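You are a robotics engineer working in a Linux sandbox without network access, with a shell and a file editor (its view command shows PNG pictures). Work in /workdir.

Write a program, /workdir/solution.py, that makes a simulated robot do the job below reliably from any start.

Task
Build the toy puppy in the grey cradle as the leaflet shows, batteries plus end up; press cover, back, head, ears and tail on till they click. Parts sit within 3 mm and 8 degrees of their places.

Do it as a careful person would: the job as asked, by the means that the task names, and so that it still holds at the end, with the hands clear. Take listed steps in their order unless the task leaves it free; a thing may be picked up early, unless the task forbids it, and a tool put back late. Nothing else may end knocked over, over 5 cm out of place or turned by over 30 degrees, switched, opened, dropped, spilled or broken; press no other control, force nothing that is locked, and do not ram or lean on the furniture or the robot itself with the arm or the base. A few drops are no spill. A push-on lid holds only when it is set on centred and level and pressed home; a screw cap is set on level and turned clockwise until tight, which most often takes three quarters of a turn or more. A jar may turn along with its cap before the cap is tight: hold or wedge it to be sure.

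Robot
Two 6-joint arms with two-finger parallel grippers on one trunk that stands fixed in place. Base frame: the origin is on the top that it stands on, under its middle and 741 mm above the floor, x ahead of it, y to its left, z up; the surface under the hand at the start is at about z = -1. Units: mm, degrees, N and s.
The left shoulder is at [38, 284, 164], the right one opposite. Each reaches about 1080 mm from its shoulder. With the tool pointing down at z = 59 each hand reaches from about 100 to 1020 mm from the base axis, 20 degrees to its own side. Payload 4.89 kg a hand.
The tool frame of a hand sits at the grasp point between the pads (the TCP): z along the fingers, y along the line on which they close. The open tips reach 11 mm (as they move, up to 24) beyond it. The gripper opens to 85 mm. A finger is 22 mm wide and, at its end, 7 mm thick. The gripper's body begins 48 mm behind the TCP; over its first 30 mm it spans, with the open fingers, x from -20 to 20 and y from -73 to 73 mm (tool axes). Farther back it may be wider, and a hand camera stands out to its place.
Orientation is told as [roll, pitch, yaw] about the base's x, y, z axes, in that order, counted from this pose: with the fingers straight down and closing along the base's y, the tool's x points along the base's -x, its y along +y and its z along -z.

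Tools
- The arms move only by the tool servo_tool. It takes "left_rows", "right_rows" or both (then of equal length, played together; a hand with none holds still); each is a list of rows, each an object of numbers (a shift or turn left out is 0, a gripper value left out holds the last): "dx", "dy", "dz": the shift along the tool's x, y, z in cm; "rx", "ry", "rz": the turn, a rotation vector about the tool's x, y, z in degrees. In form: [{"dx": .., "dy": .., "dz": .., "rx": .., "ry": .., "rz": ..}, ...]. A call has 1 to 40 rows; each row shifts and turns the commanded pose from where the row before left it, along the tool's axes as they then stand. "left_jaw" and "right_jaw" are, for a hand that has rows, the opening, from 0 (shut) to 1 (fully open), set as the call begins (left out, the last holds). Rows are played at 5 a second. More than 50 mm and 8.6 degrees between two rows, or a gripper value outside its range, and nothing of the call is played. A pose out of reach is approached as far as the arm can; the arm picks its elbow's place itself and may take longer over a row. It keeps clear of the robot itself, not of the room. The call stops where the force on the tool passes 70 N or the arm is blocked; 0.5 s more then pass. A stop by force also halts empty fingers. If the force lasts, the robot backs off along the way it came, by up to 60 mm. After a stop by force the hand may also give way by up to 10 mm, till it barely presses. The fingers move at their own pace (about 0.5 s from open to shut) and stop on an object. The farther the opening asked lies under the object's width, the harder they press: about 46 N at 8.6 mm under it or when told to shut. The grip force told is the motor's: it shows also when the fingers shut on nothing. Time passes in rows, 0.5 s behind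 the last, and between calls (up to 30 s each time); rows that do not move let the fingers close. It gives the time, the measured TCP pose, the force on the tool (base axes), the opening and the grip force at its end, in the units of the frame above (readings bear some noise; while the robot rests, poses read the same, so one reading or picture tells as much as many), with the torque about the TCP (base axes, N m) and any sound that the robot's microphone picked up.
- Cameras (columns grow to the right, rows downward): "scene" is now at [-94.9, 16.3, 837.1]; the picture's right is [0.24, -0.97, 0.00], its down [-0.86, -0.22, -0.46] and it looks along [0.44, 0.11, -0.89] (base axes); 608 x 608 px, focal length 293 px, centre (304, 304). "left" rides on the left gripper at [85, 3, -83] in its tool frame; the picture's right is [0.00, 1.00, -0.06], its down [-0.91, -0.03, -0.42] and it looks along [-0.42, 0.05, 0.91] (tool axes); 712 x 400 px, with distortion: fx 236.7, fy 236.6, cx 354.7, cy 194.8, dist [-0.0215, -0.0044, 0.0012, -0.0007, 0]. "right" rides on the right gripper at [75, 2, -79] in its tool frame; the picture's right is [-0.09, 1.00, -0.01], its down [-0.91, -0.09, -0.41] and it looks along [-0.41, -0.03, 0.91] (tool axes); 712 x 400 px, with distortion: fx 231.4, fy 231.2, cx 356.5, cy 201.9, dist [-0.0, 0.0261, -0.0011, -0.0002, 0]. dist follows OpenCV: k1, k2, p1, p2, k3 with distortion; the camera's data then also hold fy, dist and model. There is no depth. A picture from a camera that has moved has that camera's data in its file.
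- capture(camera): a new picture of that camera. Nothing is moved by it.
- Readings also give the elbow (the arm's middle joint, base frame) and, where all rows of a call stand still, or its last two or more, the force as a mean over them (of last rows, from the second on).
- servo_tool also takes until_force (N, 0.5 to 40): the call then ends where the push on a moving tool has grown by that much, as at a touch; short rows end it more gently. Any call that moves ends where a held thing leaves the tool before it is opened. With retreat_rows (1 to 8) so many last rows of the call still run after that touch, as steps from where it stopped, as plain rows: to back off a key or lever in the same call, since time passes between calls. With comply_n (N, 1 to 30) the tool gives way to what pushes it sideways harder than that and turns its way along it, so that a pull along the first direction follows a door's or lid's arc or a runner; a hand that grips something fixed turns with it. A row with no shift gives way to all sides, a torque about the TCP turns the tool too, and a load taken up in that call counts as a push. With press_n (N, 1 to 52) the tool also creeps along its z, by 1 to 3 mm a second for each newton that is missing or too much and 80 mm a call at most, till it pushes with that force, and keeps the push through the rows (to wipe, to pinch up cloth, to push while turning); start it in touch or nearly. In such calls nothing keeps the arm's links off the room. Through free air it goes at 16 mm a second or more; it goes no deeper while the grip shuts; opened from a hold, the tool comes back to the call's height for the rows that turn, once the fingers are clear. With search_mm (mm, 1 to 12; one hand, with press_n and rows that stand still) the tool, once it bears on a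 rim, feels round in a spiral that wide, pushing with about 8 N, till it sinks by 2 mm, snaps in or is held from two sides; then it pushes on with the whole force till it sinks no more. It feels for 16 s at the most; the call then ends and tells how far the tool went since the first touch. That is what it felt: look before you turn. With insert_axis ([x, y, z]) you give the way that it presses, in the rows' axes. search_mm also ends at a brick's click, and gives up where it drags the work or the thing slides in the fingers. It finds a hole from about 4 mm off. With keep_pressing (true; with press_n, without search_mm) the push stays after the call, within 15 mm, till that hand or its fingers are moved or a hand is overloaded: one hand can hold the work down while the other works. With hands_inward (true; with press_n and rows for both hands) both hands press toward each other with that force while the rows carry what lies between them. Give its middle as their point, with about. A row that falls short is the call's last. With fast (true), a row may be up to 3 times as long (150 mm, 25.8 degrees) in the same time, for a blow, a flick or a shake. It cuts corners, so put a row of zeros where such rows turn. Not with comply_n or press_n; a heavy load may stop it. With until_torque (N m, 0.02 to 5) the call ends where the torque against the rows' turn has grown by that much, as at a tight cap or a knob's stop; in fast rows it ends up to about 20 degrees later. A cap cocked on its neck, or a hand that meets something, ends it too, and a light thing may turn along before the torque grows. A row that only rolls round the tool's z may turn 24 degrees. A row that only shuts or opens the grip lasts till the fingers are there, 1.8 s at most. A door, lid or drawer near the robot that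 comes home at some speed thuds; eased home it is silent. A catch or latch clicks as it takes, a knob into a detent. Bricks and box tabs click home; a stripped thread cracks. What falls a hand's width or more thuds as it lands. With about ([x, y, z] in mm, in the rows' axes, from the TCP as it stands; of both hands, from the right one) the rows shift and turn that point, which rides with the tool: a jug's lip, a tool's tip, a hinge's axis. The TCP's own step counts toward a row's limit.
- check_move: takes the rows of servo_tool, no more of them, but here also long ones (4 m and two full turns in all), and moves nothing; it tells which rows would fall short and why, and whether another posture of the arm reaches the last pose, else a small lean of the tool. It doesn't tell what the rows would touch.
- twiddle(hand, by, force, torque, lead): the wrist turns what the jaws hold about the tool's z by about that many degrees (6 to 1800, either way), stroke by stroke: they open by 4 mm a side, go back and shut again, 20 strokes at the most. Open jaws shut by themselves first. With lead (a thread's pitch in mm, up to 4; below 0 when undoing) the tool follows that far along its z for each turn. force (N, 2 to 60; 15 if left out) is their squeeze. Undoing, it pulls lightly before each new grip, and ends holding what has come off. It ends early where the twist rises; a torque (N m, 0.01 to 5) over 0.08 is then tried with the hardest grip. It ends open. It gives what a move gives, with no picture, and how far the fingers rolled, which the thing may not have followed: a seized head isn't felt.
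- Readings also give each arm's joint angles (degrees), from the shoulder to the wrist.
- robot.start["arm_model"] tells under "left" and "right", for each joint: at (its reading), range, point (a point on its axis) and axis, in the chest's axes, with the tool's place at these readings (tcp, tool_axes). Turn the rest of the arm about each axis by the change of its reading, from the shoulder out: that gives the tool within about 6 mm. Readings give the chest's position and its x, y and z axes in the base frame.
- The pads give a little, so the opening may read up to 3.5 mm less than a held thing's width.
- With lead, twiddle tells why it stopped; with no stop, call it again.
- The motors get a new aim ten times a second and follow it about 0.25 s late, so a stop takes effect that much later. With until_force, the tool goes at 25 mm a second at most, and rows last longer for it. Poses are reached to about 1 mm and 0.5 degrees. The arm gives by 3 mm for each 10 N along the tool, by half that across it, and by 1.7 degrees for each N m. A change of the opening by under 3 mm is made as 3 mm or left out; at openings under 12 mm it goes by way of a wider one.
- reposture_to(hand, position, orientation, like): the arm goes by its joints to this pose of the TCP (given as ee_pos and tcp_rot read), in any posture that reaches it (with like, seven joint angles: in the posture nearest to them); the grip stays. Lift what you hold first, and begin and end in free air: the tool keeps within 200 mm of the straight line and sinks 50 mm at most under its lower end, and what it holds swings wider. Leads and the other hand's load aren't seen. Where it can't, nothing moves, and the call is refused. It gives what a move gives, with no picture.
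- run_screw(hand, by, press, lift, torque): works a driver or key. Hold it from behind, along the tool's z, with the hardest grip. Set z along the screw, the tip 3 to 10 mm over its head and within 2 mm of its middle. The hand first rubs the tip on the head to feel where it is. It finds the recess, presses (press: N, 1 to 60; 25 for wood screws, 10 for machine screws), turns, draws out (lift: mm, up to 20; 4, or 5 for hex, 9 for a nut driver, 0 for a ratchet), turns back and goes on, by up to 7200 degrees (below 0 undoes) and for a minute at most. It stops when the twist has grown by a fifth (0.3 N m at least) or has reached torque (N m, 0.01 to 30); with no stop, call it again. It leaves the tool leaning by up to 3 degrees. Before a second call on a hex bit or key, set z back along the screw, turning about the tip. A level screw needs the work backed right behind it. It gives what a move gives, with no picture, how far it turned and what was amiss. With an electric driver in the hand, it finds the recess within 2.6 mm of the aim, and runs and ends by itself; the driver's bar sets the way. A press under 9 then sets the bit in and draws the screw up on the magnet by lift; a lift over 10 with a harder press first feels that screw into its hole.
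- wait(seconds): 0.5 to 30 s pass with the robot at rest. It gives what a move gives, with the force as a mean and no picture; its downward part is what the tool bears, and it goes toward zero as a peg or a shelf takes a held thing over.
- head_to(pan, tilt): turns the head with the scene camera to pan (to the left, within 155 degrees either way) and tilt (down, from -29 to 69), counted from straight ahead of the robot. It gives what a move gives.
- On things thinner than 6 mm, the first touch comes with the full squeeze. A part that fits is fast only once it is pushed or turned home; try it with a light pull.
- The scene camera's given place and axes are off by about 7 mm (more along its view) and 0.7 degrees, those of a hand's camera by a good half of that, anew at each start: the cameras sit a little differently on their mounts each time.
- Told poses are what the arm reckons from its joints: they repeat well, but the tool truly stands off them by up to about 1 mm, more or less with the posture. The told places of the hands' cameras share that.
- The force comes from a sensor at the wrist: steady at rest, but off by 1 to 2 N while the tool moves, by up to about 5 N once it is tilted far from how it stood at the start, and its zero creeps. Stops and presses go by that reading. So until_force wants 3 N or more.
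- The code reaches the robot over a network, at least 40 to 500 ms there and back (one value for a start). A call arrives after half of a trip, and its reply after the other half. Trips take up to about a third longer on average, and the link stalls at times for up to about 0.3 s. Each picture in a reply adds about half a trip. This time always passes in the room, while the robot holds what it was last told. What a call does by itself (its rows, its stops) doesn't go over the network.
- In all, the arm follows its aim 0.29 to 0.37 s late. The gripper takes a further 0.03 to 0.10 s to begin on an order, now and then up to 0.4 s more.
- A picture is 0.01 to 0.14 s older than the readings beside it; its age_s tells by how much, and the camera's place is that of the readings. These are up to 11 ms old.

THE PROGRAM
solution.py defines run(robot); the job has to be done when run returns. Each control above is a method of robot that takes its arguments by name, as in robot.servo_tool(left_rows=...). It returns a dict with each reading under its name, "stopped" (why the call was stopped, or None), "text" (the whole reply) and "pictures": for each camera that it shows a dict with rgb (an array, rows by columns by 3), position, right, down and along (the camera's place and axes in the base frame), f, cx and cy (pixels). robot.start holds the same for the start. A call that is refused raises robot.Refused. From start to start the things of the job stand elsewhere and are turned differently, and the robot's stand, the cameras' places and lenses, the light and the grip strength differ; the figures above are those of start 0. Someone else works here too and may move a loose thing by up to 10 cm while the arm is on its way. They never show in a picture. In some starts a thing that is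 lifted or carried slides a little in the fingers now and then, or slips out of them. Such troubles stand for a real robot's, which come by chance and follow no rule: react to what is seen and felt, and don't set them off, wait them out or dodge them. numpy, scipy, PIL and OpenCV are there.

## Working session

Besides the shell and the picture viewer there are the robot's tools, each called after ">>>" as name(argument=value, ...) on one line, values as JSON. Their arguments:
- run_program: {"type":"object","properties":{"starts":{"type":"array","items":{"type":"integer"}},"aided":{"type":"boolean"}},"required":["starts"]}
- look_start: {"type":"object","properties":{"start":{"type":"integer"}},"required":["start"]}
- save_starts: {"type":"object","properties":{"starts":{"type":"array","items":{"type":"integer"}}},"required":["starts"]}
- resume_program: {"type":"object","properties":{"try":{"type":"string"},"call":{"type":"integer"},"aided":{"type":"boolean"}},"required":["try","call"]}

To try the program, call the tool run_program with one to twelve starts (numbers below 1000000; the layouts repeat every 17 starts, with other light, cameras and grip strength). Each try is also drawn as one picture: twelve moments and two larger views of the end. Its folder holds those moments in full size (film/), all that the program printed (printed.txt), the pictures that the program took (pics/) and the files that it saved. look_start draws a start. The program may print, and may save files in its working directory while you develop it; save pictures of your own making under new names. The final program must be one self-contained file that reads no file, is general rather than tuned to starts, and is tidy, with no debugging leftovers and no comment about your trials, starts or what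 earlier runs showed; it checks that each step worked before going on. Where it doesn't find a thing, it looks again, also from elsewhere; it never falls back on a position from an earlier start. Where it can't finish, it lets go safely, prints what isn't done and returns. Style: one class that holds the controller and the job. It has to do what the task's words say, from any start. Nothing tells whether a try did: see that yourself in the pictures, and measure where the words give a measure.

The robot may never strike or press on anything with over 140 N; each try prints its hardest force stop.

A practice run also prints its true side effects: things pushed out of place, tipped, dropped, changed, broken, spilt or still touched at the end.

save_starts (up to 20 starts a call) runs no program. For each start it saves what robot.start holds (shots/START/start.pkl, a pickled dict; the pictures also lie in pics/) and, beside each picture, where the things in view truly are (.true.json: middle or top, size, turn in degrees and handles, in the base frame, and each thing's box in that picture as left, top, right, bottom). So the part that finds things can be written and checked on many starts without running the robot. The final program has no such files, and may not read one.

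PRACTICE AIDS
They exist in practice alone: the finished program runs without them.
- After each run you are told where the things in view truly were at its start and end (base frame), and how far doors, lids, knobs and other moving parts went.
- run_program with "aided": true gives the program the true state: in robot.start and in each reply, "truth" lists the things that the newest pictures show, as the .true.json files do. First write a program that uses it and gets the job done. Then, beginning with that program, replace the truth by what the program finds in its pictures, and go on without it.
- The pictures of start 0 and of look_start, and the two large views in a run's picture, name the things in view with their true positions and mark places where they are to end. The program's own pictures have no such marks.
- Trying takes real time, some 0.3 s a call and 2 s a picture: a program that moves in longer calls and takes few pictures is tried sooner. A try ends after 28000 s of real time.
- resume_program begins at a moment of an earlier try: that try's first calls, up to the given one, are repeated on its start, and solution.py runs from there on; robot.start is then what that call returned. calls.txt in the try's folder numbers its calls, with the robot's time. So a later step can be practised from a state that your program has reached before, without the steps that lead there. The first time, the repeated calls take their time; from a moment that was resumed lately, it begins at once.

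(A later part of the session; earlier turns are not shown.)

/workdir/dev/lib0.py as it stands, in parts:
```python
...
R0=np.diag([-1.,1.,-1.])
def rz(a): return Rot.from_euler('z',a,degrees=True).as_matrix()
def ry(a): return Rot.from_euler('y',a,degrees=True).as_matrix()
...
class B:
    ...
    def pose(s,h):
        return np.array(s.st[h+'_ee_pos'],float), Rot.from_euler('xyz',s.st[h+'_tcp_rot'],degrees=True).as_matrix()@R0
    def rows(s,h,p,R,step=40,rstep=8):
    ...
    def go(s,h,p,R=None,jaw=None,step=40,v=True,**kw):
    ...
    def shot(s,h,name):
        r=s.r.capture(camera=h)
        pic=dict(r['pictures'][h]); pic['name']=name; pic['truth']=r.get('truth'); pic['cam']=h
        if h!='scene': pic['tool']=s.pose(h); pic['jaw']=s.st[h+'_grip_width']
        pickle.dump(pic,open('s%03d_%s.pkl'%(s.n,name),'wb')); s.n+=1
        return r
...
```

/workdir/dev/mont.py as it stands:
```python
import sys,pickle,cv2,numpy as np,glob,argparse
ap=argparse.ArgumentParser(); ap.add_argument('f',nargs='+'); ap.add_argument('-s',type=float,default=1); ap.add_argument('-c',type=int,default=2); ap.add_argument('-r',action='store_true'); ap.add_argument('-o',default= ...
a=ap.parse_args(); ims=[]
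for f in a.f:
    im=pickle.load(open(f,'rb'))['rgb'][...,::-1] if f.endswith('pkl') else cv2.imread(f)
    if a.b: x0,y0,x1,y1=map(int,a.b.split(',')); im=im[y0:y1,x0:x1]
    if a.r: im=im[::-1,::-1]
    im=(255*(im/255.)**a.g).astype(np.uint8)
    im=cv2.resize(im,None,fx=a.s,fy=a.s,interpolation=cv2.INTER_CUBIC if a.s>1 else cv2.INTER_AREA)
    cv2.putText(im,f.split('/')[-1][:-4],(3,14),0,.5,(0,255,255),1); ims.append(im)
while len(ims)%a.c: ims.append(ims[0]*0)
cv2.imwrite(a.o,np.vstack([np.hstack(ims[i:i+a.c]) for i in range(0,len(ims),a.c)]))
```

```bash
cd /workdir; head -120 runs/006_start0/printed.txt | cut -c1-520 | awk 'NR<6{print;next}{print substr($0,1,130)}'
```

```text
go left [400. 350. 330.] err [-0.3 -0.3  0. ] [-0.2 -0.1 -0. ] F [0.1, 0.1, 0.5] w 85.3 stop None [] [-11.2, -23.9, 0.0, 111.1, 87.2, 89.8, -11.2] t 1.7
go right [ 400. -350.  330.] err [-0.5 -0.3  0.1] [ 0.  -0.2  0. ] F [0.2, 0.2, -0.5] w 85.3 stop None [] [-11.1, -23.9, 0.0, 111.1, 87.3, 90.0, -11.2] t 3.3
{'stopped': None, 'text': "left hand would fall short: row 2 (row 2: the arm would meet the robot's body; short by 159.0 mm and 0.0 degrees; no clear posture reaches the last pose from here; it does with the tool turned by [-21.0, 21.0, 0.0] degrees about the base axes)", 'left hand would fall short': "row 2 (row 2: the arm would meet the robot's body; short by 159.0 mm and 0.0 degrees; no clear posture reaches the last pose from here; it does with the tool turned by [-21.0, 21.0, 0.0] degrees about the base axes)"
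{'stopped': None, 'text': 'every row is in reach', 'every row is in reach': '', 'pictures': {}}
{'stopped': None, 'text': 'right hand would fall short: row 2 (row 2: the arm would meet the other arm; short by 82.0 mm and 0.0 degrees; no clear posture reaches the last pose from here; it does with the tool turned by [0.0, 15.0, 0.0] degrees about the base axes)', 'right hand would fall short': 'row 2 (row 2: the arm would meet the other arm; short by 82.0 mm and 0.0 degrees; no clear posture reaches the last pose from here; it does with the tool turned by [0.0, 15.0, 0.0] degrees about the base axes)', 'picture
200 -90 left hand would fall short: row 2, 3 (row 2: the arm would meet the robot's body; short by 4.0 mm and 0.0 degrees; another
200 0 left hand would fall short: row 2, 3 (row 2: the arm would meet the robot's body; short by 4.0 mm and 0.0 degrees; another p
200 90 left hand would fall short: row 2, 3 (row 2: the arm would meet the robot's body; short by 4.0 mm and 0.0 degrees; another 
200 170 left hand would fall short: row 2, 3 (row 2: the arm would meet the robot's body; short by 4.0 mm and 0.0 degrees; another
215 -90 left hand would fall short: row 3 (row 3: the arm would meet the robot's body; short by 37.0 mm and 0.0 degrees; no clear 
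215 0 left hand would fall short: row 3 (row 3: the arm would meet the robot's body; short by 37.0 mm and 0.0 degrees; no clear po
215 90 left hand would fall short: row 3 (row 3: the arm would meet the robot's body; short by 37.0 mm and 0.0 degrees; no clear p
215 170 left hand would fall short: row 3 (row 3: the arm would meet the robot's body; short by 37.0 mm and 0.0 degrees; no clear 
230 -90 left hand would fall short: row 3 (row 3: the arm would meet the robot's body; short by 25.0 mm and 0.0 degrees; no clear 
230 0 left hand would fall short: row 3 (row 3: the arm would meet the robot's body; short by 25.0 mm and 0.0 degrees; no clear po
230 90 left hand would fall short: row 3 (row 3: the arm would meet the robot's body; short by 25.0 mm and 0.0 degrees; no clear p
230 170 left hand would fall short: row 3 (row 3: the arm would meet the robot's body; short by 25.0 mm and 0.0 degrees; no clear 
245 -90 left hand would fall short: row 3 (row 3: the arm would meet the robot's body; short by 10.0 mm and 0.0 degrees; no clear 
245 0 left hand would fall short: row 3 (row 3: the arm would meet the robot's body; short by 10.0 mm and 0.0 degrees; no clear po
245 90 left hand would fall short: row 3 (row 3: the arm would meet the robot's body; short by 10.0 mm and 0.0 degrees; no clear p
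245 170 left hand would fall short: row 3 (row 3: the arm would meet the robot's body; short by 10.0 mm and 0.0 degrees; no clear 
260 -90 every row is in reach
260 0 every row is in reach
260 90 every row is in reach
260 170 every row is in reach
go left [300. 420. 500.] err [ 0.3  0.3 -0.5] [ 0.  -0.1  0. ] F [0.3, 0.2, -0.4] w 85.3 stop None [] [-34.1, -32.3, 0.0, 88.5, 56
[-124.0, 286.9, 523.1]
[232, 371] 0 right hand would fall short: row 3 (row 3: the arm would meet the other arm; short by 165.0 mm and 0.0 degrees; no cl
[232, 371] 90 right hand would fall short: row 2, 3 (row 2: the arm would meet the other arm; short by 89.0 mm and 0.0 degrees; no
[209, 429] 0 right hand would fall short: row 3 (row 3: the arm would meet the other arm; short by 139.0 mm and 0.0 degrees; no cl
[209, 429] 90 right hand would fall short: row 2, 3 (row 2: the arm would meet the other arm; short by 150.0 mm and 0.0 degrees; n
[254, 458] 0 right hand would fall short: row 2, 3 (row 2: the arm would meet the other arm; short by 134.0 mm and 0.0 degrees; no
[254, 458] 90 right hand would fall short: row 2, 3 (row 2: the arm would meet the other arm; short by 134.0 mm and 0.0 degrees; n
[262, 515] 0 right hand would fall short: row 2, 3 (row 2: the arm would meet the other arm; short by 191.0 mm and 0.0 degrees; no
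[262, 515] 90 right hand would fall short: row 2, 3 (row 2: the arm would meet the other arm; short by 191.0 mm and 0.0 degrees; n
[149, 210] 0 right hand would fall short: row 2, 3 (row 2: the arm would meet the other arm; short by 58.0 mm and 0.0 degrees; no 
[149, 210] 90 right hand would fall short: row 2, 3 (row 2: the arm would meet the other arm; short by 29.0 mm and 0.0 degrees; no
[115, 205] 0 right hand would fall short: row 2, 3 (row 2: the arm would meet the other arm; short by 82.0 mm and 0.0 degrees; no 
[115, 205] 90 right hand would fall short: row 2, 3 (row 2: the arm would meet the other arm; short by 27.0 mm and 0.0 degrees; no
[200, 298] 0 right hand would fall short: row 2, 3 (row 2: the arm would meet the other arm; short by 53.0 mm and 0.0 degrees; no 
[200, 298] 90 right hand would fall short: row 2, 3 (row 2: the arm would meet the other arm; short by 88.0 mm and 0.0 degrees; no
[150, 0] 0 every row is in reach
[150, 0] 90 every row is in reach
[300, 420] 0 right hand would fall short: row 2, 3 (row 2: the arm would meet the other arm; short by 89.0 mm and 0.0 degrees; ano
[300, 420] 90 right hand would fall short: row 2, 3 (row 2: the arm would meet the other arm; short by 89.0 mm and 0.0 degrees; an
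go left [250. 300. 600.] err [-0.7  0.  -0.2] [ 0.2 -0.1  0. ] F [0.5, 0.2, 0.7] w 85.3 stop None [] [-4.0, -25.1, 0.0, 66.8, 41.8
[-119.9, 400.0, 549.2]
[232, 371] 0 right hand would fall short: row 3 (row 3: the arm would meet the other arm; short by 83.0 mm and 0.0 degrees; anothe
[232, 371] 90 every row is in reach
[209, 429] 0 right hand would fall short: row 3 (row 3: the arm would meet the other arm; short by 126.0 mm and 0.0 degrees; no cl
[209, 429] 90 right hand would fall short: row 3 (row 3: the arm would meet the other arm; short by 150.0 mm and 0.0 degrees; no c
[254, 458] 0 right hand would fall short: row 2, 3 (row 2: joint 3 at its end (1 is at the shoulder); short by 22.0 mm and 0.0 deg
[254, 458] 90 right hand would fall short: row 2, 3 (row 2: joint 3 at its end (1 is at the shoulder); short by 22.0 mm and 0.0 de
[262, 515] 0 right hand would fall short: row 2, 3 (row 2: joint 3 at its end (1 is at the shoulder); short by 86.0 mm and 0.0 deg
[262, 515] 90 right hand would fall short: row 2, 3 (row 2: joint 3 at its end (1 is at the shoulder); short by 86.0 mm and 0.0 de
[149, 210] 0 right hand would fall short: row 2, 3 (row 2: the arm would meet the other arm; short by 10.0 mm and 0.0 degrees; no 
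[149, 210] 90 right hand would fall short: row 2, 3 (row 2: the arm would meet the other arm; short by 18.0 mm and 0.0 degrees; no
[115, 205] 0 right hand would fall short: row 2, 3 (row 2: the arm would meet the other arm; short by 36.0 mm and 0.0 degrees; no 
[115, 205] 90 right hand would fall short: row 2, 3 (row 2: the arm would meet the other arm; short by 29.0 mm and 0.0 degrees; no
[200, 298] 0 right hand would fall short: row 3 (row 3: the arm would meet the other arm; short by 148.0 mm and 0.0 degrees; no cl
[200, 298] 90 right hand would fall short: row 2, 3 (row 2: the arm would meet the other arm; short by 7.0 mm and 0.0 degrees; no 
[150, 0] 0 every row is in reach
[150, 0] 90 every row is in reach
[300, 420] 0 every row is in reach
[300, 420] 90 every row is in reach
go left [300. 600. 500.] err [-0.2 -0.6 -0.9] [-0.2  0.1  0. ] F [0.3, -0.5, -0.1] w 85.3 stop None [] [-63.4, -24.2, 0.0, 85.2, 6
[-12.0, 261.0, 551.7]
[232, 371] 0 right hand would fall short: row 2, 3 (row 2: the arm would meet the other arm; short by 132.0 mm and 0.0 degrees; no
[232, 371] 90 right hand would fall short: row 2, 3 (row 2: the arm would meet the other arm; short by 132.0 mm and 0.0 degrees; n
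[209, 429] 0 right hand would fall short: row 2, 3 (row 2: the arm would meet the other arm; short by 194.0 mm and 0.0 degrees; no
[209, 429] 90 right hand would fall short: row 2, 3 (row 2: the arm would meet the other arm; short by 194.0 mm and 0.0 degrees; n
[254, 458] 0 right hand would fall short: row 2, 3 (row 2: the arm would meet the other arm; short by 159.0 mm and 0.0 degrees; no
[254, 458] 90 right hand would fall short: row 2, 3 (row 2: the arm would meet the other arm; short by 194.0 mm and 0.0 degrees; n
[262, 515] 0 right hand would fall short: row 2, 3 (row 2: joint 3 at its end (1 is at the shoulder); short by 86.0 mm and 0.0 deg
[262, 515] 90 right hand would fall short: row 2, 3 (row 2: the arm would meet the other arm; short by 233.0 mm and 0.0 degrees; n
[149, 210] 0 right hand would fall short: row 2, 3 (row 2: the arm would meet the other arm; short by 107.0 mm and 0.0 degrees; no
[149, 210] 90 right hand would fall short: row 2, 3 (row 2: the arm would meet the other arm; short by 107.0 mm and 0.0 degrees; n
[115, 205] 0 right hand would fall short: row 2, 3 (row 2: the arm would meet the other arm; short by 130.0 mm and 0.0 degrees; an
[115, 205] 90 right hand would fall short: row 2, 3 (row 2: the arm would meet the other arm; short by 130.0 mm and 0.0 degrees; a
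[200, 298] 0 right hand would fall short: row 2, 3 (row 2: the arm would meet the other arm; short by 98.0 mm and 0.0 degrees; no 
[200, 298] 90 right hand would fall short: row 2, 3 (row 2: the arm would meet the other arm; short by 91.0 mm and 0.0 degrees; no
[150, 0] 0 every row is in reach
[150, 0] 90 every row is in reach
[300, 420] 0 right hand would fall short: row 3 (row 3: the arm would meet the other arm; short by 124.0 mm and 0.0 degrees; no cl
[300, 420] 90 right hand would fall short: row 2, 3 (row 2: the arm would meet the other arm; short by 117.0 mm and 0.0 degrees; n
go left [150. 800. 450.] err [0.  0.5 0.8] [-0.1  0.   0. ] F [0.1, 0.0, 0.2] w 85.3 stop None [] [-96.7, -14.5, 0.0, 87.0, 72.4, 
[78.9, 314.9, 575.9]
[232, 371] 0 right hand would fall short: row 2, 3 (row 2: the arm would meet the other arm; short by 132.0 mm and 0.0 degrees; no
[232, 371] 90 right hand would fall short: row 2, 3 (row 2: the arm would meet the other arm; short by 132.0 mm and 0.0 degrees; n
[209, 429] 0 right hand would fall short: row 2, 3 (row 2: the arm would meet the other arm; short by 194.0 mm and 0.0 degrees; no
[209, 429] 90 right hand would fall short: row 2, 3 (row 2: the arm would meet the other arm; short by 194.0 mm and 0.0 degrees; n
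[254, 458] 0 right hand would fall short: row 2, 3 (row 2: the arm would meet the other arm; short by 194.0 mm and 0.0 degrees; no
[254, 458] 90 right hand would fall short: row 2, 3 (row 2: the arm would meet the other arm; short by 194.0 mm and 0.0 degrees; n
[262, 515] 0 right hand would fall short: row 2, 3 (row 2: the arm would meet the other arm; short by 236.0 mm and 0.0 degrees; no
[262, 515] 90 right hand would fall short: row 2, 3 (row 2: the arm would meet the other arm; short by 236.0 mm and 0.0 degrees; n
[149, 210] 0 every row is in reach
[149, 210] 90 every row is in reach
[115, 205] 0 every row is in reach
[115, 205] 90 every row is in reach
[200, 298] 0 right hand would fall short: row 2, 3 (row 2: the arm would meet the other arm; short by 73.0 mm and 0.0 degrees; ano
[200, 298] 90 right hand would fall short: row 2, 3 (row 2: the arm would meet the other arm; short by 73.0 mm and 0.0 degrees; no
[150, 0] 0 every row is in reach
[150, 0] 90 every row is in reach
[300, 420] 0 right hand would fall short: row 2, 3 (row 2: the arm would meet the other arm; short by 126.0 mm and 0.0 degrees; no
[300, 420] 90 right hand would fall short: row 2, 3 (row 2: the arm would meet the other arm; short by 126.0 mm and 0.0 degrees; n
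go right [ 400. -100.  250.] err [-1.4  0.1 -0.1] [-0.2  0.1  0. ] F [0.0, 0.0, 0.2] w 85.3 stop None [] [26.7, -4.5, 0.0, 108.6, 
{'dx': 0} 1 [398.9, -100.2, 249.9] [0.1, 0.1, 0.0] [0.1, 0.3, 0.0] 85.3 35.5
{'dx': 0} 1 [398.9, -100.1, 249.9] [0.1, 0.1, 0.1] [0.4, 0.0, 0.2] 85.3 36.5
{'dx': 0} 1 [398.9, -100.1, 249.9] [0.1, 0.1, 0.1] [0.4, 0.3, 0.7] 85.3 37.5
{'dx': 0.03} 1 [398.9, -100.1, 249.9] [0.1, 0.1, 0.1] [0.3, 0.0, 0.4] 85.3 38.5
{'dx': 0.03} 1 [398.9, -100.1, 249.9] [0.1, 0.1, 0.1] [0.4, -0.3, 0.0] 85.3 39.5
{'dx': 0.03} 1 [398.9, -100.1, 249.9] [0.1, 0.1, 0.1] [0.1, 0.2, 0.1] 85.3 40.5
{'dx': 0.03} 1 [398.0, -100.7, 250.1] [0.1, 0.1, 0.0] [0.4, -0.4, 0.7] 85.3 41.4
{'dx': 0.03} 1 [398.1, -100.7, 250.1] [0.1, 0.1, 0.0] [0.4, -0.1, 0.3] 85.3 42.4
{'dx': 0.03} 1 [398.1, -100.7, 250.1] [0.1, 0.1, 0.0] [0.5, -0.4, 0.6] 85.3 43.5
{'dx': -0.03} 1 [398.1, -100.7, 250.1] [0.1, 0.1, 0.0] [0.1, 0.1, 0.3] 85.3 44.5
{'dx': -0.03} 1 [398.1, -100.7, 250.1] [0.1, 0.1, 0.0] [0.3, -0.1, 0.4] 85.3 45.4
{'dx': -0.03} 1 [398.1, -100.7, 250.1] [0.1, 0.1, 0.0] [0.5, -0.3, 0.6] 85.3 46.4
{'dx': -0.03} 1 [399.0, -100.4, 250.2] [0.1, 0.1, 0.0] [0.1, -0.3, 0.2] 85.3 47.4
{'dx': -0.03} 1 [398.9, -100.4, 250.2] [0.1, 0.1, 0.0] [-0.1, -0.3, 0.0] 85.3 48.4
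```

```bash
cd /workdir; cat dev/lib0.py > solution.py; cat >> solution.py <<'EOF'
def run(robot):
    b=B(robot)
    b.go('left',[480,350,250],R0); b.go('right',[400,-350,330],R0)
    out=[]
    def chk(h,poses,tag):
        p0,Ra=b.pose(h); rows=[]
        for p,R in poses:
            t=Ra.T@(np.array(p)-p0)/10; rv=Rot.from_matrix(Ra.T@R).as_rotvec(degrees=True)
            rows.append(dict(zip(('dx','dy','dz','rx','ry','rz'),map(float,[*t,*rv])))); p0,Ra=np.array(p,float),R
        t=robot.check_move(**{h+'_rows':rows})['text']
        out.append((tag,h,poses,t,b.st['left_joint angles'],b.st['right_joint angles']))
    rng=np.random.default_rng(0)
    t0=time.time()
    for i in range(420):
        az=rng.uniform(-75,35); tilt=rng.uniform(0,55)*(i%4>0); td=rng.uniform(0,360); yaw=az+rng.uniform(-110,130)
        R=rz(td)@ry(tilt)@rz(-td)@rz(yaw)@R0
        z=rng.choice([25,45,70,120,200,300]); u=rz(az)[:,0]
        chk('left',[(np.array([60,420,z])+u*480,R),(np.array([60,420,z])+u*60,R)],'self')
    print(time.time()-t0)
    for park,yw in (([130,260,620],-45),([-70,300,620],-90)):
        b.go('left',[300,300,600],rz(-20)@R0) if yw==-45 else b.go('left',[20,240,620],rz(-70)@R0)
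        b.go('left',park,rz(yw)@R0)
        for i in range(100):
            az=rng.uniform(-80,-5); tilt=rng.uniform(0,30)*(i%2>0); yaw=rng.uniform(-90,170); u=rz(az)[:,0]
            R=rz(75)@ry(-tilt)@rz(-75)@rz(yaw)@R0; z=rng.choice([25,45,70,120])
            chk('right',[(np.array([400,0,150]),R),(np.array([60,420,z])+u*270,R),(np.array([60,420,z])+u*40,R)],'other')
    b.shot('scene','scene')
    pickle.dump(out,open('reach.pk','wb'))
EOF
```

```text
(no output)
```

>>> run_program(starts=[0], aided=true)

```text
start 0: the program ran to its end; ended at 143 s after 627 calls; force stops 0; side effects: none; picture: runs/007_start0/film.png
truly, at the start (base frame, mm): belly shell middle [232.0, 371.0, 23.0], turned -77.0 degrees; tested gearbox middle [334.0, 317.0, 41.0], turned 20.0 degrees; green battery middle [435.0, -95.0, 27.0], turned 139.0 degrees; green battery middle [464.0, -125.0, 27.0], turned -83.0 degrees; left leg middle [285.0, -132.0, 40.0], turned 111.0 degrees; left leg middle [295.0, -203.0, 40.0], turned 118.0 degrees; right leg middle [348.0, -90.0, 40.0], turned 12.0 degrees; right leg middle [363.0, -178.0, 40.0], turned -113.0 degrees; red collar middle [442.0, -252.0, 8.0], turned 98.0 degrees; battery cover middle [432.0, -200.0, 13.0], turned 13.0 degrees; back shell middle [394.0, 412.0, 44.0], turned 112.0 degrees; puppy head middle [289.0, 448.0, 28.0], turned -28.0 degrees; brown ear middle [286.0, -241.0, 18.0], turned -28.0 degrees; brown ear middle [331.0, -273.0, 18.0], turned -121.0 degrees; puppy tail middle [377.0, -268.0, 26.0], turned 137.0 degrees; puppy leaflet middle [636.0, 19.0, 127.0], turned -92.0 degrees
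truly, at the end (base frame, mm): belly shell middle [232.0, 371.0, 23.0], turned -77.0 degrees; tested gearbox middle [334.0, 317.0, 41.0], turned 20.0 degrees; green battery middle [435.0, -95.0, 27.0], turned 139.0 degrees; green battery middle [464.0, -125.0, 27.0], turned -83.0 degrees; left leg middle [285.0, -132.0, 40.0], turned 111.0 degrees; left leg middle [295.0, -203.0, 40.0], turned 118.0 degrees; right leg middle [348.0, -90.0, 40.0], turned 12.0 degrees; right leg middle [363.0, -178.0, 40.0], turned -113.0 degrees; red collar middle [442.0, -252.0, 8.0], turned 98.0 degrees; battery cover middle [432.0, -200.0, 13.0], turned 13.0 degrees; back shell middle [394.0, 412.0, 44.0], turned 112.0 degrees; puppy head middle [289.0, 448.0, 28.0], turned -28.0 degrees; brown ear middle [286.0, -241.0, 18.0], turned -28.0 degrees; brown ear middle [331.0, -273.0, 18.0], turned -121.0 degrees; puppy tail middle [377.0, -268.0, 26.0], turned 137.0 degrees; limb tray middle [365.0, -190.0, 6.0], turned -85.0 degrees
go left [480. 350. 250.] err [0.2 0.4 0. ] [-0.2  0.   0. ] F [-0.4, 0.5, 0.1] w 85.3 stop None [] [-9.0, -10.5, 0.0, 113.7, 103.2, 89.8, -9.0] t 1.8
go right [ 400. -350.  330.] err [-0.5  0.2 -0.1] [ 0.1 -0.4  0. ] F [0.2, 0.4, -0.4] w 85.3 stop None [] [-11.2, -24.1, 0.0, 111.2, 87.5, 89.9, -11.2] t 3.3
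70.55337715148926
go left [300. 300. 600.] err [-0.4  0.  -0.6] [ 0.1 -0.   0.1] F [0.3, 0.3, 0.1] w 85.3 stop None [] [-3.3, -19.9, 0.0, 64.8, 44.9, 90.1, -23.2] t 95.6
go left [130. 260. 620.] err [-0.6  1.   0.1] [ 0.2  0.1 -0.3] F [0.8, 0.0, 0.3] w 85.3 stop None [] [16.2, -28.9, 0.0, 62.5, 33.5, 90.2, -29.0] t 97.3
go left [ 20. 240. 620.] err [ 0.4 -0.8  0.7] [-0.4 -0.1  0.3] F [0.6, 0.4, 0.2] w 85.3 stop None [] [55.9, -27.7, 0.0, 62.5, 35.2, 89.9, -13.8] t 120.3
go left [-70. 300. 620.] err [0.5 0.6 0.9] [ 0.2 -0.1 -0. ] F [0.7, -0.4, 0.6] w 85.3 stop None [] [88.1, -28.5, 0.0, 62.3, 33.7, 90.1, -1.9] t 121.7
```

```bash
cd /workdir; cat > dev/fitreach.py <<'EOF'
import pickle,re,numpy as np,collections
from scipy.optimize import least_squares
D=pickle.load(open('runs/007_start0/reach.pk','rb'))
def ik(h,p,R):
    m=np.array([1,1. if h=='left' else -1,1]); p=p*m; x=R[:,0]*m; z=R[:,2]*m
    B=np.array([60,420,164.]); W2=p-242*z; d=W2-B; r=np.hypot(*d[:2])
    if r<134: return None
    a=np.arctan2(d[1],d[0])+np.arcsin(134/r); u=np.array([np.cos(a),np.sin(a),0]); n=np.array([u[1],-u[0],0])
    w=np.cross(n,z); w/=np.linalg.norm(w); W1=W2-100*w; X,Z=(W1-B)@u,(W1-B)[2]; L=np.hypot(X,Z)
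    c=(L*L-425**2-392**2)/(2*425*392)
    if abs(c)>1: return None
    q3=np.arccos(c); q1=np.arctan2(X,Z)-np.arctan2(392*np.sin(q3),425+392*c)
    q4=q1+q3+np.pi/2-np.arctan2(w@u,w[2]); q5=np.arccos(z@n); q6=np.arctan2(-x@np.cross(w,z),-x@w)
    E=B+425*(u*np.sin(q1)+np.array([0,0,np.cos(q1)]))
    return np.degrees([-a,q1,q3,q4,q5,q6]),dict(B=B*m,n=n*m,E=E*m,W1=W1*m,W2=W2*m,p=p*m,R=R,w=w*m)
def seg(a,b,c,d):
    t=np.linspace(0,1,25)[:,None]; P=a+(b-a)*t; e=d-c; s=np.clip((P-c)@e/(e@e),0,1); return np.linalg.norm(P-c-s[:,None]*e,axis=1).min()
if __name__=='__main__':
  print(ik('left',np.array([519.5,210.8,350.4]),np.diag([-1.,1,-1]))[0])
  cnt=collections.Counter(); rows=[]
  for tag,h,poses,t,ql,qr in D:
    m=re.search(r'\(row (\d+): (.*?); short by ([\d.]+) mm and ([\d.]+)',t)
    if not m: cnt[tag,t[:60]]+=1; continue
    cnt[tag,m[1],m[2]]+=1
    if int(m[1])!=len(poses) or 'meet' not in m[2]: continue
    a,b=poses[-2][0],poses[-1][0]; p=b+(a-b)/np.linalg.norm(a-b)*float(m[3]); R=poses[-1][1]
    r=ik(h,p,R)
    if r is None: continue
    q,k=r
    if tag=='self': B,n,E=k['B'],k['n'],k['E']
    else:
        B=np.array([60,420,164.]); a=-np.radians(ql[0]); u=np.array([np.cos(a),np.sin(a),0]); n=np.array([u[1],-u[0],0]); E=B+425*(u*np.sin(np.radians(ql[1]))+[0,0,np.cos(np.radians(ql[1]))])
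    F={'base':(B-[0,0,164],B),'sh':(B,B+138*n),'up':(B+138*n,E+138*n)}
    cam=p+R@([85,3,-83] if h=='left' else [75,2,-79])
    M={'w1':(k['W1']-127*k['n'],k['W1']),'w2':(k['W1'],k['W2']),'w3':(k['W2'],p-100*R[:,2]),'g':(p-100*R[:,2],p),'f':(p+R@[0,50,-50],p+R@[0,-50,-50]),'t':(p+R@[0,45,0],p+R@[0,-45,0]),'c':(cam,cam-R[:,2]*10)}
    ds={(a,b):seg(*M[b],*F[a]) for a in F for b in M}
    rows.append((tag,ds,q,p))
  for k,v in cnt.items(): print(k,v)
  keys=list(rows[0][1])
  for tg in ('self','other'):
    A=np.array([[r[1][k] for k in keys] for r in rows if r[0]==tg])
    print(tg,len(A)); 
    lo=np.percentile(A,1.5,axis=0)
    def res(x): return (A-(x[:3,None]+x[None,3:]).ravel()).min(1)
    r=least_squares(res,np.array([80,80,70,60,60,60,50,40,25,40.]),loss='soft_l1',f_scale=5); print(r.x.round(),np.percentile(r.fun,[1,5,25,50,75,95,99]).round(1))
    act=collections.Counter((A-(r.x[:3,None]+r.x[None,3:]).ravel()).argmin(1))
    for i,k in enumerate(keys): print(k,np.sort(A[:,i])[[0,2,5,10,20,40]].round(),act[i])
EOF
python3 dev/fitreach.py
```

```text
[ 9.08744554 -0.70253322 90.20090404 89.49837081 90.          9.08744554]
('self', '2', "the arm would meet the robot's body") 368
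('self', '2', "the arm can't take that pose from this posture") 33
('self', '2', 'joint 6 at its end (1 is at the shoulder)') 5
('self', 'every row is in reach') 12
('self', '1', 'the arm would meet the other arm') 1
('self', '1', "the arm would meet the robot's body") 1
('other', '3', 'the arm would meet the other arm') 147
('other', '3', "the arm would meet the robot's body") 50
('other', '2', 'the arm would meet the other arm') 3
self 368
[61. 42. 62. 80. 66. 60. 52. 55. 46. 35.] [-12.3  -7.6  -3.2  -0.    1.9  55.   79.6]
('base', 'w1') [145. 148. 149. 150. 151. 153.] 0
('base', 'w2') [197. 199. 200. 201. 202. 203.] 0
('base', 'w3') [160. 168. 176. 181. 187. 194.] 0
('base', 'g') [108. 111. 123. 126. 139. 146.] 3
('base', 'f') [111. 116. 120. 124. 129. 143.] 2
('base', 't') [ 97.  98. 103. 105. 110. 116.] 24
('base', 'c') [ 96.  96. 101. 110. 119. 149.] 2
('sh', 'w1') [147. 148. 148. 149. 151. 153.] 0
('sh', 'w2') [147. 148. 148. 149. 151. 153.] 0
('sh', 'w3') [139. 146. 148. 150. 151. 157.] 0
('sh', 'g') [ 93.  96. 101. 107. 116. 131.] 0
('sh', 'f') [ 98.  99. 104. 107. 112. 115.] 0
('sh', 't') [ 83.  86.  89.  94.  98. 101.] 3
('sh', 'c') [75. 80. 85. 89. 92. 97.] 3
('up', 'w1') [135. 136. 137. 138. 139. 141.] 150
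('up', 'w2') [135. 136. 137. 138. 139. 141.] 0
('up', 'w3') [139. 146. 150. 150. 153. 159.] 0
('up', 'g') [ 93.  97. 105. 109. 120. 133.] 14
('up', 'f') [100. 108. 110. 112. 115. 117.] 64
('up', 't') [ 63.  95.  98. 101. 102. 104.] 70
('up', 'c') [ 83.  88.  90.  93.  96. 104.] 33
other 197
[82. 82. 70. 60. 60. 53. 39. 30. 20. 20.] [-18.8 -13.5  -4.8   0.    5.1  13.7  16.7]
('base', 'w1') [194. 198. 202. 206. 225. 239.] 0
('base', 'w2') [167. 170. 171. 177. 184. 199.] 0
('base', 'w3') [131. 131. 132. 134. 136. 143.] 18
('base', 'g') [105. 110. 113. 121. 128. 135.] 7
('base', 'f') [ 94.  98.  99. 104. 106. 112.] 58
('base', 't') [ 89.  92.  96. 101. 105. 113.] 5
('base', 'c') [ 79.  83.  88.  96.  99. 105.] 37
('sh', 'w1') [156. 161. 166. 178. 184. 202.] 0
('sh', 'w2') [153. 156. 164. 167. 177. 184.] 0
('sh', 'w3') [116. 127. 131. 132. 135. 138.] 18
('sh', 'g') [112. 119. 121. 125. 133. 138.] 0
('sh', 'f') [ 94.  98.  99. 101. 106. 114.] 25
('sh', 't') [ 93. 102. 105. 110. 117. 135.] 0
('sh', 'c') [ 79.  83.  88.  94.  99. 106.] 29
('up', 'w1') [156. 161. 165. 177. 184. 200.] 0
('up', 'w2') [150. 156. 161. 169. 178. 188.] 0
('up', 'w3') [126. 130. 135. 140. 151. 166.] 0
('up', 'g') [127. 132. 138. 142. 151. 162.] 0
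('up', 'f') [109. 111. 113. 116. 125. 143.] 0
('up', 't') [119. 122. 126. 135. 155. 168.] 0
('up', 'c') [ 94.  97. 106. 110. 116. 145.] 0
```

```bash
cd /workdir; cat > dev/feas.py <<'EOF'
import sys; sys.path.insert(0,'dev')
from fitreach import *
from lib0 import *
def clear(h,p,R):
    r=ik(h,p,R)
    if r is None: return -99
    q,k=r
    if q[2]>162 or q[2]<12 or not 15<q[4]<165: return -98
    B,n,E=k['B'],k['n'],k['E']; O=B*[1,-1,1]
    F=[(B-[0,0,164],B),(B,B+138*n),(B+138*n,E+138*n),(O-[0,0,164],O),(O,O-[138,0,0])]
    M=[(k['W1'],k['W2'],76),(k['W2'],p-130*R[:,2],76),(p-100*R[:,2],p-50*R[:,2],48),(p+R@[0,50,-50],p+R@[0,-50,-50],45),(p+R@[0,45,0],p+R@[0,-45,0],34),(p+R@[85,0,-83],p+R@[85,0,-93],30)]
    return min(seg(a,b,*f)-70-r for a,b,r in M for f in F)
for name,c,yaws,offs in [('belly',(226,416,15),[-79],(-40,0,40)),('belly',(217,340,15),[90],(-40,0,40)),('belly',(115,205,15),[83],(0,)),('ear',(209,429,10),(0,45,90,135),(0,)),('leg',(235,463,65),(0,45,90,135),(0,)),('ear',(254,458,10),(0,45,90,135),(0,)),('leg',(262,515,65),(0,45,90,135),(0,)),('ear',(203,305,10),(0,45,90,135),(0,))]:
  for yaw in yaws:
    for off in offs:
      s=f'{name} {c} {yaw} {off}'.ljust(30)
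      for h in ('left','right'):
        s+=' | '
        for tilt in (-50,-35,-20,0,20,35,50):
            best=-99
            for fl in (0,180):
                R=rz(yaw)@ry(tilt)@rz(fl)@R0; p=np.array(c)+rz(yaw)@[off,0,0]-15*R[:,2]
                best=max(best,min(clear(h,p,R),clear(h,p+[0,0,40],R),clear(h,p-40*R[:,2],R)))
            s+='%4d'%best
      print(s)
EOF
python3 dev/feas.py
```

```text
belly (226, 416, 15) -79 -40   |  -18 -32 -98 -98 -98 -98 -98 |  -99 -99 -99  -2  -1   1   6
belly (226, 416, 15) -79 0     |  -43 -63 -98 -98 -98 -24  14 |  -99 -99 -99   2  11  18  22
belly (226, 416, 15) -79 40    |  -98 -98 -98 -98 -98  11  42 |  -99 -99 -99  20  33  40  42
belly (217, 340, 15) 90 -40    |   68  47   4 -98 -98 -99 -99 |   68  66  62  45  21 -99 -99
belly (217, 340, 15) 90 0      |   40  12 -24 -98 -98 -99 -98 |   40  38  32  18   0 -99 -99
belly (217, 340, 15) 90 40     |   16 -22 -98 -98 -98 -98 -52 |   19  16   8   0 -99 -99 -99
belly (115, 205, 15) 83 0      |  117 100  50 -24 -99 -99 -99 |  117 114 110  75  18 -29 -63
ear (209, 429, 10) 0 0         |  -99 -99 -99 -98  -5  41  56 |  -99 -99 -58   3  50  53 -99
ear (209, 429, 10) 45 0        |  -99 -99 -99 -98 -10  27  30 |  -56 -46 -34   3 -99 -99 -99
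ear (209, 429, 10) 90 0        |  -98 -98 -98 -98 -98 -40 -17 |   -7 -12 -15 -15 -99 -99 -99
ear (209, 429, 10) 135 0       |   25  11 -98 -98 -99 -99 -98 |   25  22  19   1 -99 -99 -99
leg (235, 463, 65) 0 0         |  -99 -99 -99 -35  32  57  67 |  -89 -49  -8 -98 -99 -99 -99
leg (235, 463, 65) 45 0        |  -99 -99 -99 -17  37  47  53 |  -49 -29   0 -98 -99 -99 -99
leg (235, 463, 65) 90 0        |  -98 -98 -98 -17 -18 -14 -14 |   10  10  10 -98 -99 -99 -99
leg (235, 463, 65) 135 0       |   47  39  16 -42 -99 -99 -99 |   47  45  40 -98 -99 -99 -99
ear (254, 458, 10) 0 0         |  -99 -99 -99 -98  32  85 101 |  -99 -83 -23  50 -99 -99 -99
ear (254, 458, 10) 45 0        |  -99 -99 -99 -98  29  78  83 |  -35 -26   3  50 -99 -99 -99
ear (254, 458, 10) 90 0        |  -98 -98 -98 -98  -5  13  24 |   29  29  29  33 -99 -99 -99
ear (254, 458, 10) 135 0       |   66  39  -2 -98 -98 -98 -98 |   66  64  59  43 -99 -99 -99
leg (262, 515, 65) 0 0         |  -99 -99 -85  16  75  99 108 |  -99 -99 -99 -99 -99 -99 -99
leg (262, 515, 65) 45 0        |  -99 -99 -99  16  83  97 104 |  -49 -16  21 -99 -99 -99 -99
leg (262, 515, 65) 90 0        |  -98 -98 -98  16  44  43  42 |   37  40  48 -99 -99 -99 -99
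leg (262, 515, 65) 135 0       |   82  58  34  15 -33 -54 -61 |   82  80 -99 -99 -99 -99 -99
ear (203, 305, 10) 0 0         |  -99 -99 -99 -98  15  62  65 |  -30 -27  -4  37  59  62  65
ear (203, 305, 10) 45 0        |  -98 -98 -98 -98 -18  -7   4 |   20  18  17  18  23  29 -99
ear (203, 305, 10) 90 0        |   56  35  -8 -98 -99 -99 -98 |   56  53  50  32   7 -99 -99
ear (203, 305, 10) 135 0       |   89  75  21 -98 -99 -99 -99 |   89  87  83  37 -25 -81 -99
```

```bash
cd /workdir; cat > dev/lib1.py <<'EOF'
import numpy as np, cv2, pickle, time, os, sys
from scipy.spatial.transform import Rotation as Rot
R0=np.diag([-1.,1.,-1.])
def rz(a): return Rot.from_euler('z',a,degrees=True).as_matrix()
def ry(a): return Rot.from_euler('y',a,degrees=True).as_matrix()
def rx(a): return Rot.from_euler('x',a,degrees=True).as_matrix()
def rv2R(v): return Rot.from_rotvec(v,degrees=True).as_matrix()
def R2rv(R): return Rot.from_matrix(R).as_rotvec(degrees=True)
def wrap(a): return (a+180)%360-180
def ext(w): return 11+np.sqrt(57.15**2-(w/2-6)**2)-43.97
def ik(h,p,R):
    m=np.array([1,1. if h=='left' else -1,1]); p=p*m; x=R[:,0]*m; z=R[:,2]*m
    B=np.array([60,420,164.]); W2=p-242*z; d=W2-B; r=np.hypot(*d[:2])
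    if r<134: return None
    a=np.arctan2(d[1],d[0])+np.arcsin(134/r); u=np.array([np.cos(a),np.sin(a),0]); n=np.array([u[1],-u[0],0])
    w=np.cross(n,z); w/=np.linalg.norm(w); W1=W2-100*w; X,Z=(W1-B)@u,(W1-B)[2]; L=np.hypot(X,Z)
    c=(L*L-425**2-392**2)/(2*425*392)
    if abs(c)>1: return None
    q3=np.arccos(c); q1=np.arctan2(X,Z)-np.arctan2(392*np.sin(q3),425+392*c)
    q4=q1+q3+np.pi/2-np.arctan2(w@u,w[2]); q5=np.arccos(z@n); q6=np.arctan2(-x@np.cross(w,z),-x@w)
    return np.degrees([-a,q1,q3,q4,q5,q6])
def split(R):
    z=R[:,2]; ax=np.cross([0,0,-1.],z); s=np.linalg.norm(ax)
    sw=ax/s*np.degrees(np.arctan2(s,-z[2])) if s>1e-9 else np.zeros(3)
    M=rv2R(-sw)@R@R0
    return sw,np.degrees(np.arctan2(M[1,0],M[0,0]))
class B:
    def __init__(s,robot):
        s.r=robot; s.st=robot.start; s.n=0
        if 'left_ee_pos' not in s.st: s.st=robot.wait(seconds=0.5)
        s.cmd={h:s.pose(h) for h in('left','right')}
    def pose(s,h):
        return np.array(s.st[h+'_ee_pos'],float), Rot.from_euler('xyz',s.st[h+'_tcp_rot'],degrees=True).as_matrix()@R0
    def rows(s,h,p,R,step=40,rstep=8):
        p0,Ra=s.cmd[h]; s0,y0=split(Ra); s1,y1=split(R); q0,q1=ik(h,p0,Ra),ik(h,p,R)
        if q1 is None or abs(q1[5])>172 or q1[2]>155 or not 20<q1[4]<160: return None
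        g=((q1[5]-q1[0])-(q0[5]-q0[0]))*(1 if h=='left' else -1); y1=y0+g+wrap(y1-y0-g)
        n=int(max(1,np.ceil(np.linalg.norm(p-p0)/step),np.ceil((np.hypot(np.linalg.norm(s1-s0),y1-y0)+.3*np.linalg.norm(s1-s0))/rstep)))
        out=[]
        for i in range(1,n+1):
            Rb=rv2R(s0+(s1-s0)*i/n)@rz(y0+(y1-y0)*i/n)@R0
            out.append(dict(zip(('dx','dy','dz','rx','ry','rz'),map(float,[*(Ra.T@(p-p0)/n/10),*R2rv(Ra.T@Rb)])))); Ra=Rb
        return out
    def go(s,h,p,R=None,jaw=None,step=40,v=True,check=False,still=0,**kw):
        p=np.array(p,float)
        if R is None: R=s.cmd[h][1]
        rows=s.rows(h,p,R,step)
        if rows is None or (check and len(rows)<=40 and 'every row' not in s.r.check_move(**{h+'_rows':rows})['text']): print('unreachable',p); return None
        rows+=[{'dx':0}]*still
        if jaw is not None: kw[h+'_jaw']=jaw/85
        for i in range(0,len(rows),40):
            s.st=s.r.servo_tool(**{h+'_rows':rows[i:i+40]},**kw)
            if s.st['stopped']: break
        p1,R1=s.pose(h); p0=s.cmd[h][0]
        if s.st['stopped'] and "row's line" in s.st['stopped']:
            u=(p-p0)/np.linalg.norm(p-p0); s.cmd[h]=(p0+u*((p1-p0)@u),R)
        elif s.st['stopped'] or 'press_n' in kw or (np.linalg.norm(p1-p)>3 and np.linalg.norm(s.st[h+'_contact_force'])<4): s.cmd[h]=(p1,R1)
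        else: s.cmd[h]=(p,R)
        ex={k:v for k,v in s.st.items() if not k.startswith(('left_','right_','chest','head','left joints','right joints')) and k not in('text','time','truth','pictures','stopped')}
        if v: print('go',h,p.round(1),'err',(p1-p).round(1),R2rv(R1@R.T).round(1),'F',s.st[h+'_contact_force'],'w',s.st[h+'_grip_width'],'stop',s.st['stopped'],'t',s.st['time'],ex or '')
        return s.st
    def shot(s,h,name):
        r=s.r.capture(camera=h)
        pic=dict(r['pictures'][h]); pic['name']=name; pic['truth']=r.get('truth'); pic['cam']=h; s.truth=r.get('truth')
        pic['tools']={a:s.pose(a) for a in ('left','right')}; pic['jaws']={a:s.st[a+'_grip_width'] for a in ('left','right')}
        if h!='scene': pic['tool']=s.pose(h); pic['jaw']=s.st[h+'_grip_width']; pic['q']=s.st[h+'_joint angles']
        pickle.dump(pic,open('s%03d_%s.pkl'%(s.n,name),'wb')); s.n+=1
        return pic
    def jaw(s,h,w):
        s.st=s.r.servo_tool(**{h+'_rows':[{'dx':0}]*2,h+'_jaw':w/85}); print('jaw',w,s.st[h+'_grip_width'],s.st[h+'_grasp_force'],s.st[h+'_contact_force'])
    def view(s,h,c,dist,az,el,name,up=0,zmin=0):
        R=rz(az)@ry(el-65-up)@R0
        while True:
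            p=np.array(c)-dist*(rz(az)@ry(el))[:,0]-R@[80,2,-81]
            if (p+R[:,2]*15)[2]-8>=zmin and (p+R@[80,2,-81])[2]-35>=zmin: break
            dist+=3
        if s.go(h,p,R,check=True,still=1,v=False) is not None:
            if s.st['stopped']: print(s.st['stopped'])
            return s.shot(h,name)
def ray(pic,u,v,z):
    d=pic['along']+pic['right']*(u-pic['cx'])/pic['f']+pic['down']*(v-pic['cy'])/pic['f']
    return pic['position']+d*(z-pic['position'][2])/d[2]
EOF
cat dev/lib1.py > solution.py; cat >> solution.py <<'EOF'
def run(robot):
    b=B(robot); t0=time.time()
    c=ray(robot.start['pictures']['scene'],318.7,324,25); print(c)
    b.go('left',[400,0,380],R0); b.go('left',[300,400,500],R0)
    h='right'
    b.go(h,[400,-600,350],R0); b.go(h,[400,-100,300],R0)
    for az in (-120,-60,0,45,90,135,180):
        for el,dist,up in ((65,200,0),(40,210,10),(85,240,20)):
            b.view(h,c,dist,az,el,'cradle',up,zmin=115)
    for w in (70,55,40,25,12,0):
        b.jaw(h,w); b.shot(h,'jaw')
    b.jaw(h,85)
    b.go(h,[400,-200,380],R0); b.go(h,[300,-400,500],R0)
    h='left'
    for az in (120,60,0,-45,-90,-135,-180):
        for el,dist,up in ((65,200,0),(40,210,10),(85,240,20)):
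            b.view(h,c,dist,az,el,'cradle',up,zmin=115)
    for w in (70,55,40,25,12,0):
        b.jaw(h,w); b.shot(h,'jaw')
    print(time.time()-t0)
EOF
```

```text
(no output)
```

>>> run_program(starts=[14], aided=true)

```text
start 14: the program ran to its end; ended at 153 s after 151 calls; force stops 0; side effects: none; picture: runs/008_start14/film.png
truly, at the start (base frame, mm): belly shell middle [211.0, 245.0, 15.0], turned -83.0 degrees; tested gearbox middle [292.0, 225.0, 34.0], turned -158.0 degrees; green battery middle [399.0, -275.0, 20.0], turned 124.0 degrees; green battery middle [443.0, -298.0, 20.0], turned 9.0 degrees; left leg middle [261.0, -352.0, 33.0], turned -69.0 degrees; left leg middle [343.0, -289.0, 33.0], turned -132.0 degrees; right leg middle [297.0, -410.0, 33.0], turned 138.0 degrees; right leg middle [339.0, -368.0, 33.0], turned 178.0 degrees; red collar middle [474.0, -396.0, -1.0], turned 58.0 degrees; battery cover middle [445.0, -356.0, 4.0], turned -50.0 degrees; back shell middle [370.0, 278.0, 37.0], turned 96.0 degrees; puppy head middle [284.0, 345.0, 21.0], turned 93.0 degrees; brown ear middle [308.0, -500.0, 9.0], turned 167.0 degrees; brown ear middle [357.0, -428.0, 9.0], turned 117.0 degrees; puppy tail middle [413.0, -427.0, 18.0], turned 92.0 degrees; puppy leaflet middle [641.0, -137.0, 116.0], turned -89.0 degrees
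truly, at the end (base frame, mm): belly shell middle [211.0, 245.0, 15.0], turned -83.0 degrees; tested gearbox middle [292.0, 225.0, 34.0], turned -158.0 degrees; green battery middle [399.0, -275.0, 20.0], turned 124.0 degrees; green battery middle [443.0, -298.0, 20.0], turned 9.0 degrees; left leg middle [261.0, -352.0, 33.0], turned -69.0 degrees; left leg middle [343.0, -289.0, 33.0], turned -132.0 degrees; right leg middle [297.0, -410.0, 33.0], turned 138.0 degrees; right leg middle [339.0, -368.0, 33.0], turned 178.0 degrees; red collar middle [474.0, -396.0, -1.0], turned 58.0 degrees; battery cover middle [445.0, -356.0, 4.0], turned -50.0 degrees; back shell middle [370.0, 278.0, 37.0], turned 96.0 degrees; puppy head middle [284.0, 345.0, 21.0], turned 93.0 degrees; brown ear middle [308.0, -500.0, 9.0], turned 167.0 degrees; brown ear middle [357.0, -428.0, 9.0], turned 117.0 degrees; puppy tail middle [413.0, -427.0, 18.0], turned 92.0 degrees; limb tray middle [369.0, -376.0, -3.0], turned -63.0 degrees
[285.82040547 -76.991751    25.        ]
go left [400.   0. 380.] err [-0.2  0.1 -0.4] [-0.1 -0.1 -0. ] F [0.8, -0.7, -0.4] w 85.2 stop None t 1.6 
go left [300. 400. 500.] err [-0.5  0.3 -0.6] [-0.3 -0.1 -0. ] F [0.5, -0.7, -0.1] w 85.2 stop None t 4.5 
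go right [ 400. -600.  350.] err [ 0.7  0.3 -0.1] [-0.1  0.   0. ] F [-0.7, 0.4, 1.0] w 85.2 stop None t 7.1 
go right [ 400. -100.  300.] err [ 0.4  0.8 -0.1] [-0.1  0.   0. ] F [-0.2, 0.3, 1.6] w 85.2 stop None t 10.6 
unreachable [ 252.67302277 -112.96756082  139.52019735]
jaw 70 70.0 0.2 [0.1, 1.1, 0.5]
jaw 55 55.2 0.1 [0.2, 1.2, 0.5]
jaw 40 40.0 0.0 [0.1, 1.1, 0.6]
jaw 25 25.2 0.0 [0.4, 1.2, 0.7]
jaw 12 12.0 0.2 [0.1, 1.1, 0.5]
jaw 0 0.0 35.4 [0.2, 1.1, 0.5]
jaw 85 84.8 0.0 [0.3, 1.1, 0.6]
go right [ 400. -200.  380.] err [0.5 0.  1.1] [ 0.2 -0.1 -0.1] F [-1.2, 0.0, 0.1] w 84.8 stop None t 83.8 
go right [ 300. -400.  500.] err [-0.6  0.7  1.2] [ 0.3 -0.3  0. ] F [-0.5, 0.5, 0.9] w 84.8 stop None t 86.0 
unreachable [ 311.99119536 -118.32088877  139.52019735]
jaw 70 70.4 0.0 [1.0, 0.0, -0.9]
jaw 55 55.2 0.0 [0.9, -0.1, -1.3]
jaw 40 40.4 0.0 [0.9, -0.2, -1.2]
jaw 25 25.2 0.0 [0.8, -0.1, -0.8]
jaw 12 12.4 0.0 [0.9, 0.1, -1.3]
jaw 0 0.0 33.6 [0.7, 0.0, -1.1]
82.31275367736816
```

```bash
cd /workdir; R=$(ls -d runs/*|tail -1); ls $R | head -70 | tr '\n' ' '; python3 dev/mont.py $R/s00[0-9]*.pkl $R/s01[0-4]*.pkl -c 3 -s 0.85
```

```text
calls.txt film film.png pics printed.txt s000_cradle.pkl s001_cradle.pkl s002_cradle.pkl s003_cradle.pkl s004_cradle.pkl s005_cradle.pkl s006_cradle.pkl s007_cradle.pkl s008_cradle.pkl s009_cradle.pkl s010_cradle.pkl s011_cradle.pkl s012_cradle.pkl s013_cradle.pkl s014_cradle.pkl s015_cradle.pkl s016_cradle.pkl s017_cradle.pkl s018_cradle.pkl s019_cradle.pkl s020_jaw.pkl s021_jaw.pkl s022_jaw.pkl s023_jaw.pkl s024_jaw.pkl s025_jaw.pkl s026_cradle.pkl s027_cradle.pkl s028_cradle.pkl s029_cradle.pkl s030_cradle.pkl s031_cradle.pkl s032_cradle.pkl s033_cradle.pkl s034_cradle.pkl s035_cradle.pkl s036_cradle.pkl s037_cradle.pkl s038_cradle.pkl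 s039_cradle.pkl s040_cradle.pkl s041_cradle.pkl s042_cradle.pkl s043_cradle.pkl s044_cradle.pkl s045_cradle.pkl s046_jaw.pkl s047_jaw.pkl s048_jaw.pkl s049_jaw.pkl s050_jaw.pkl s051_jaw.pkl solution.py 
```

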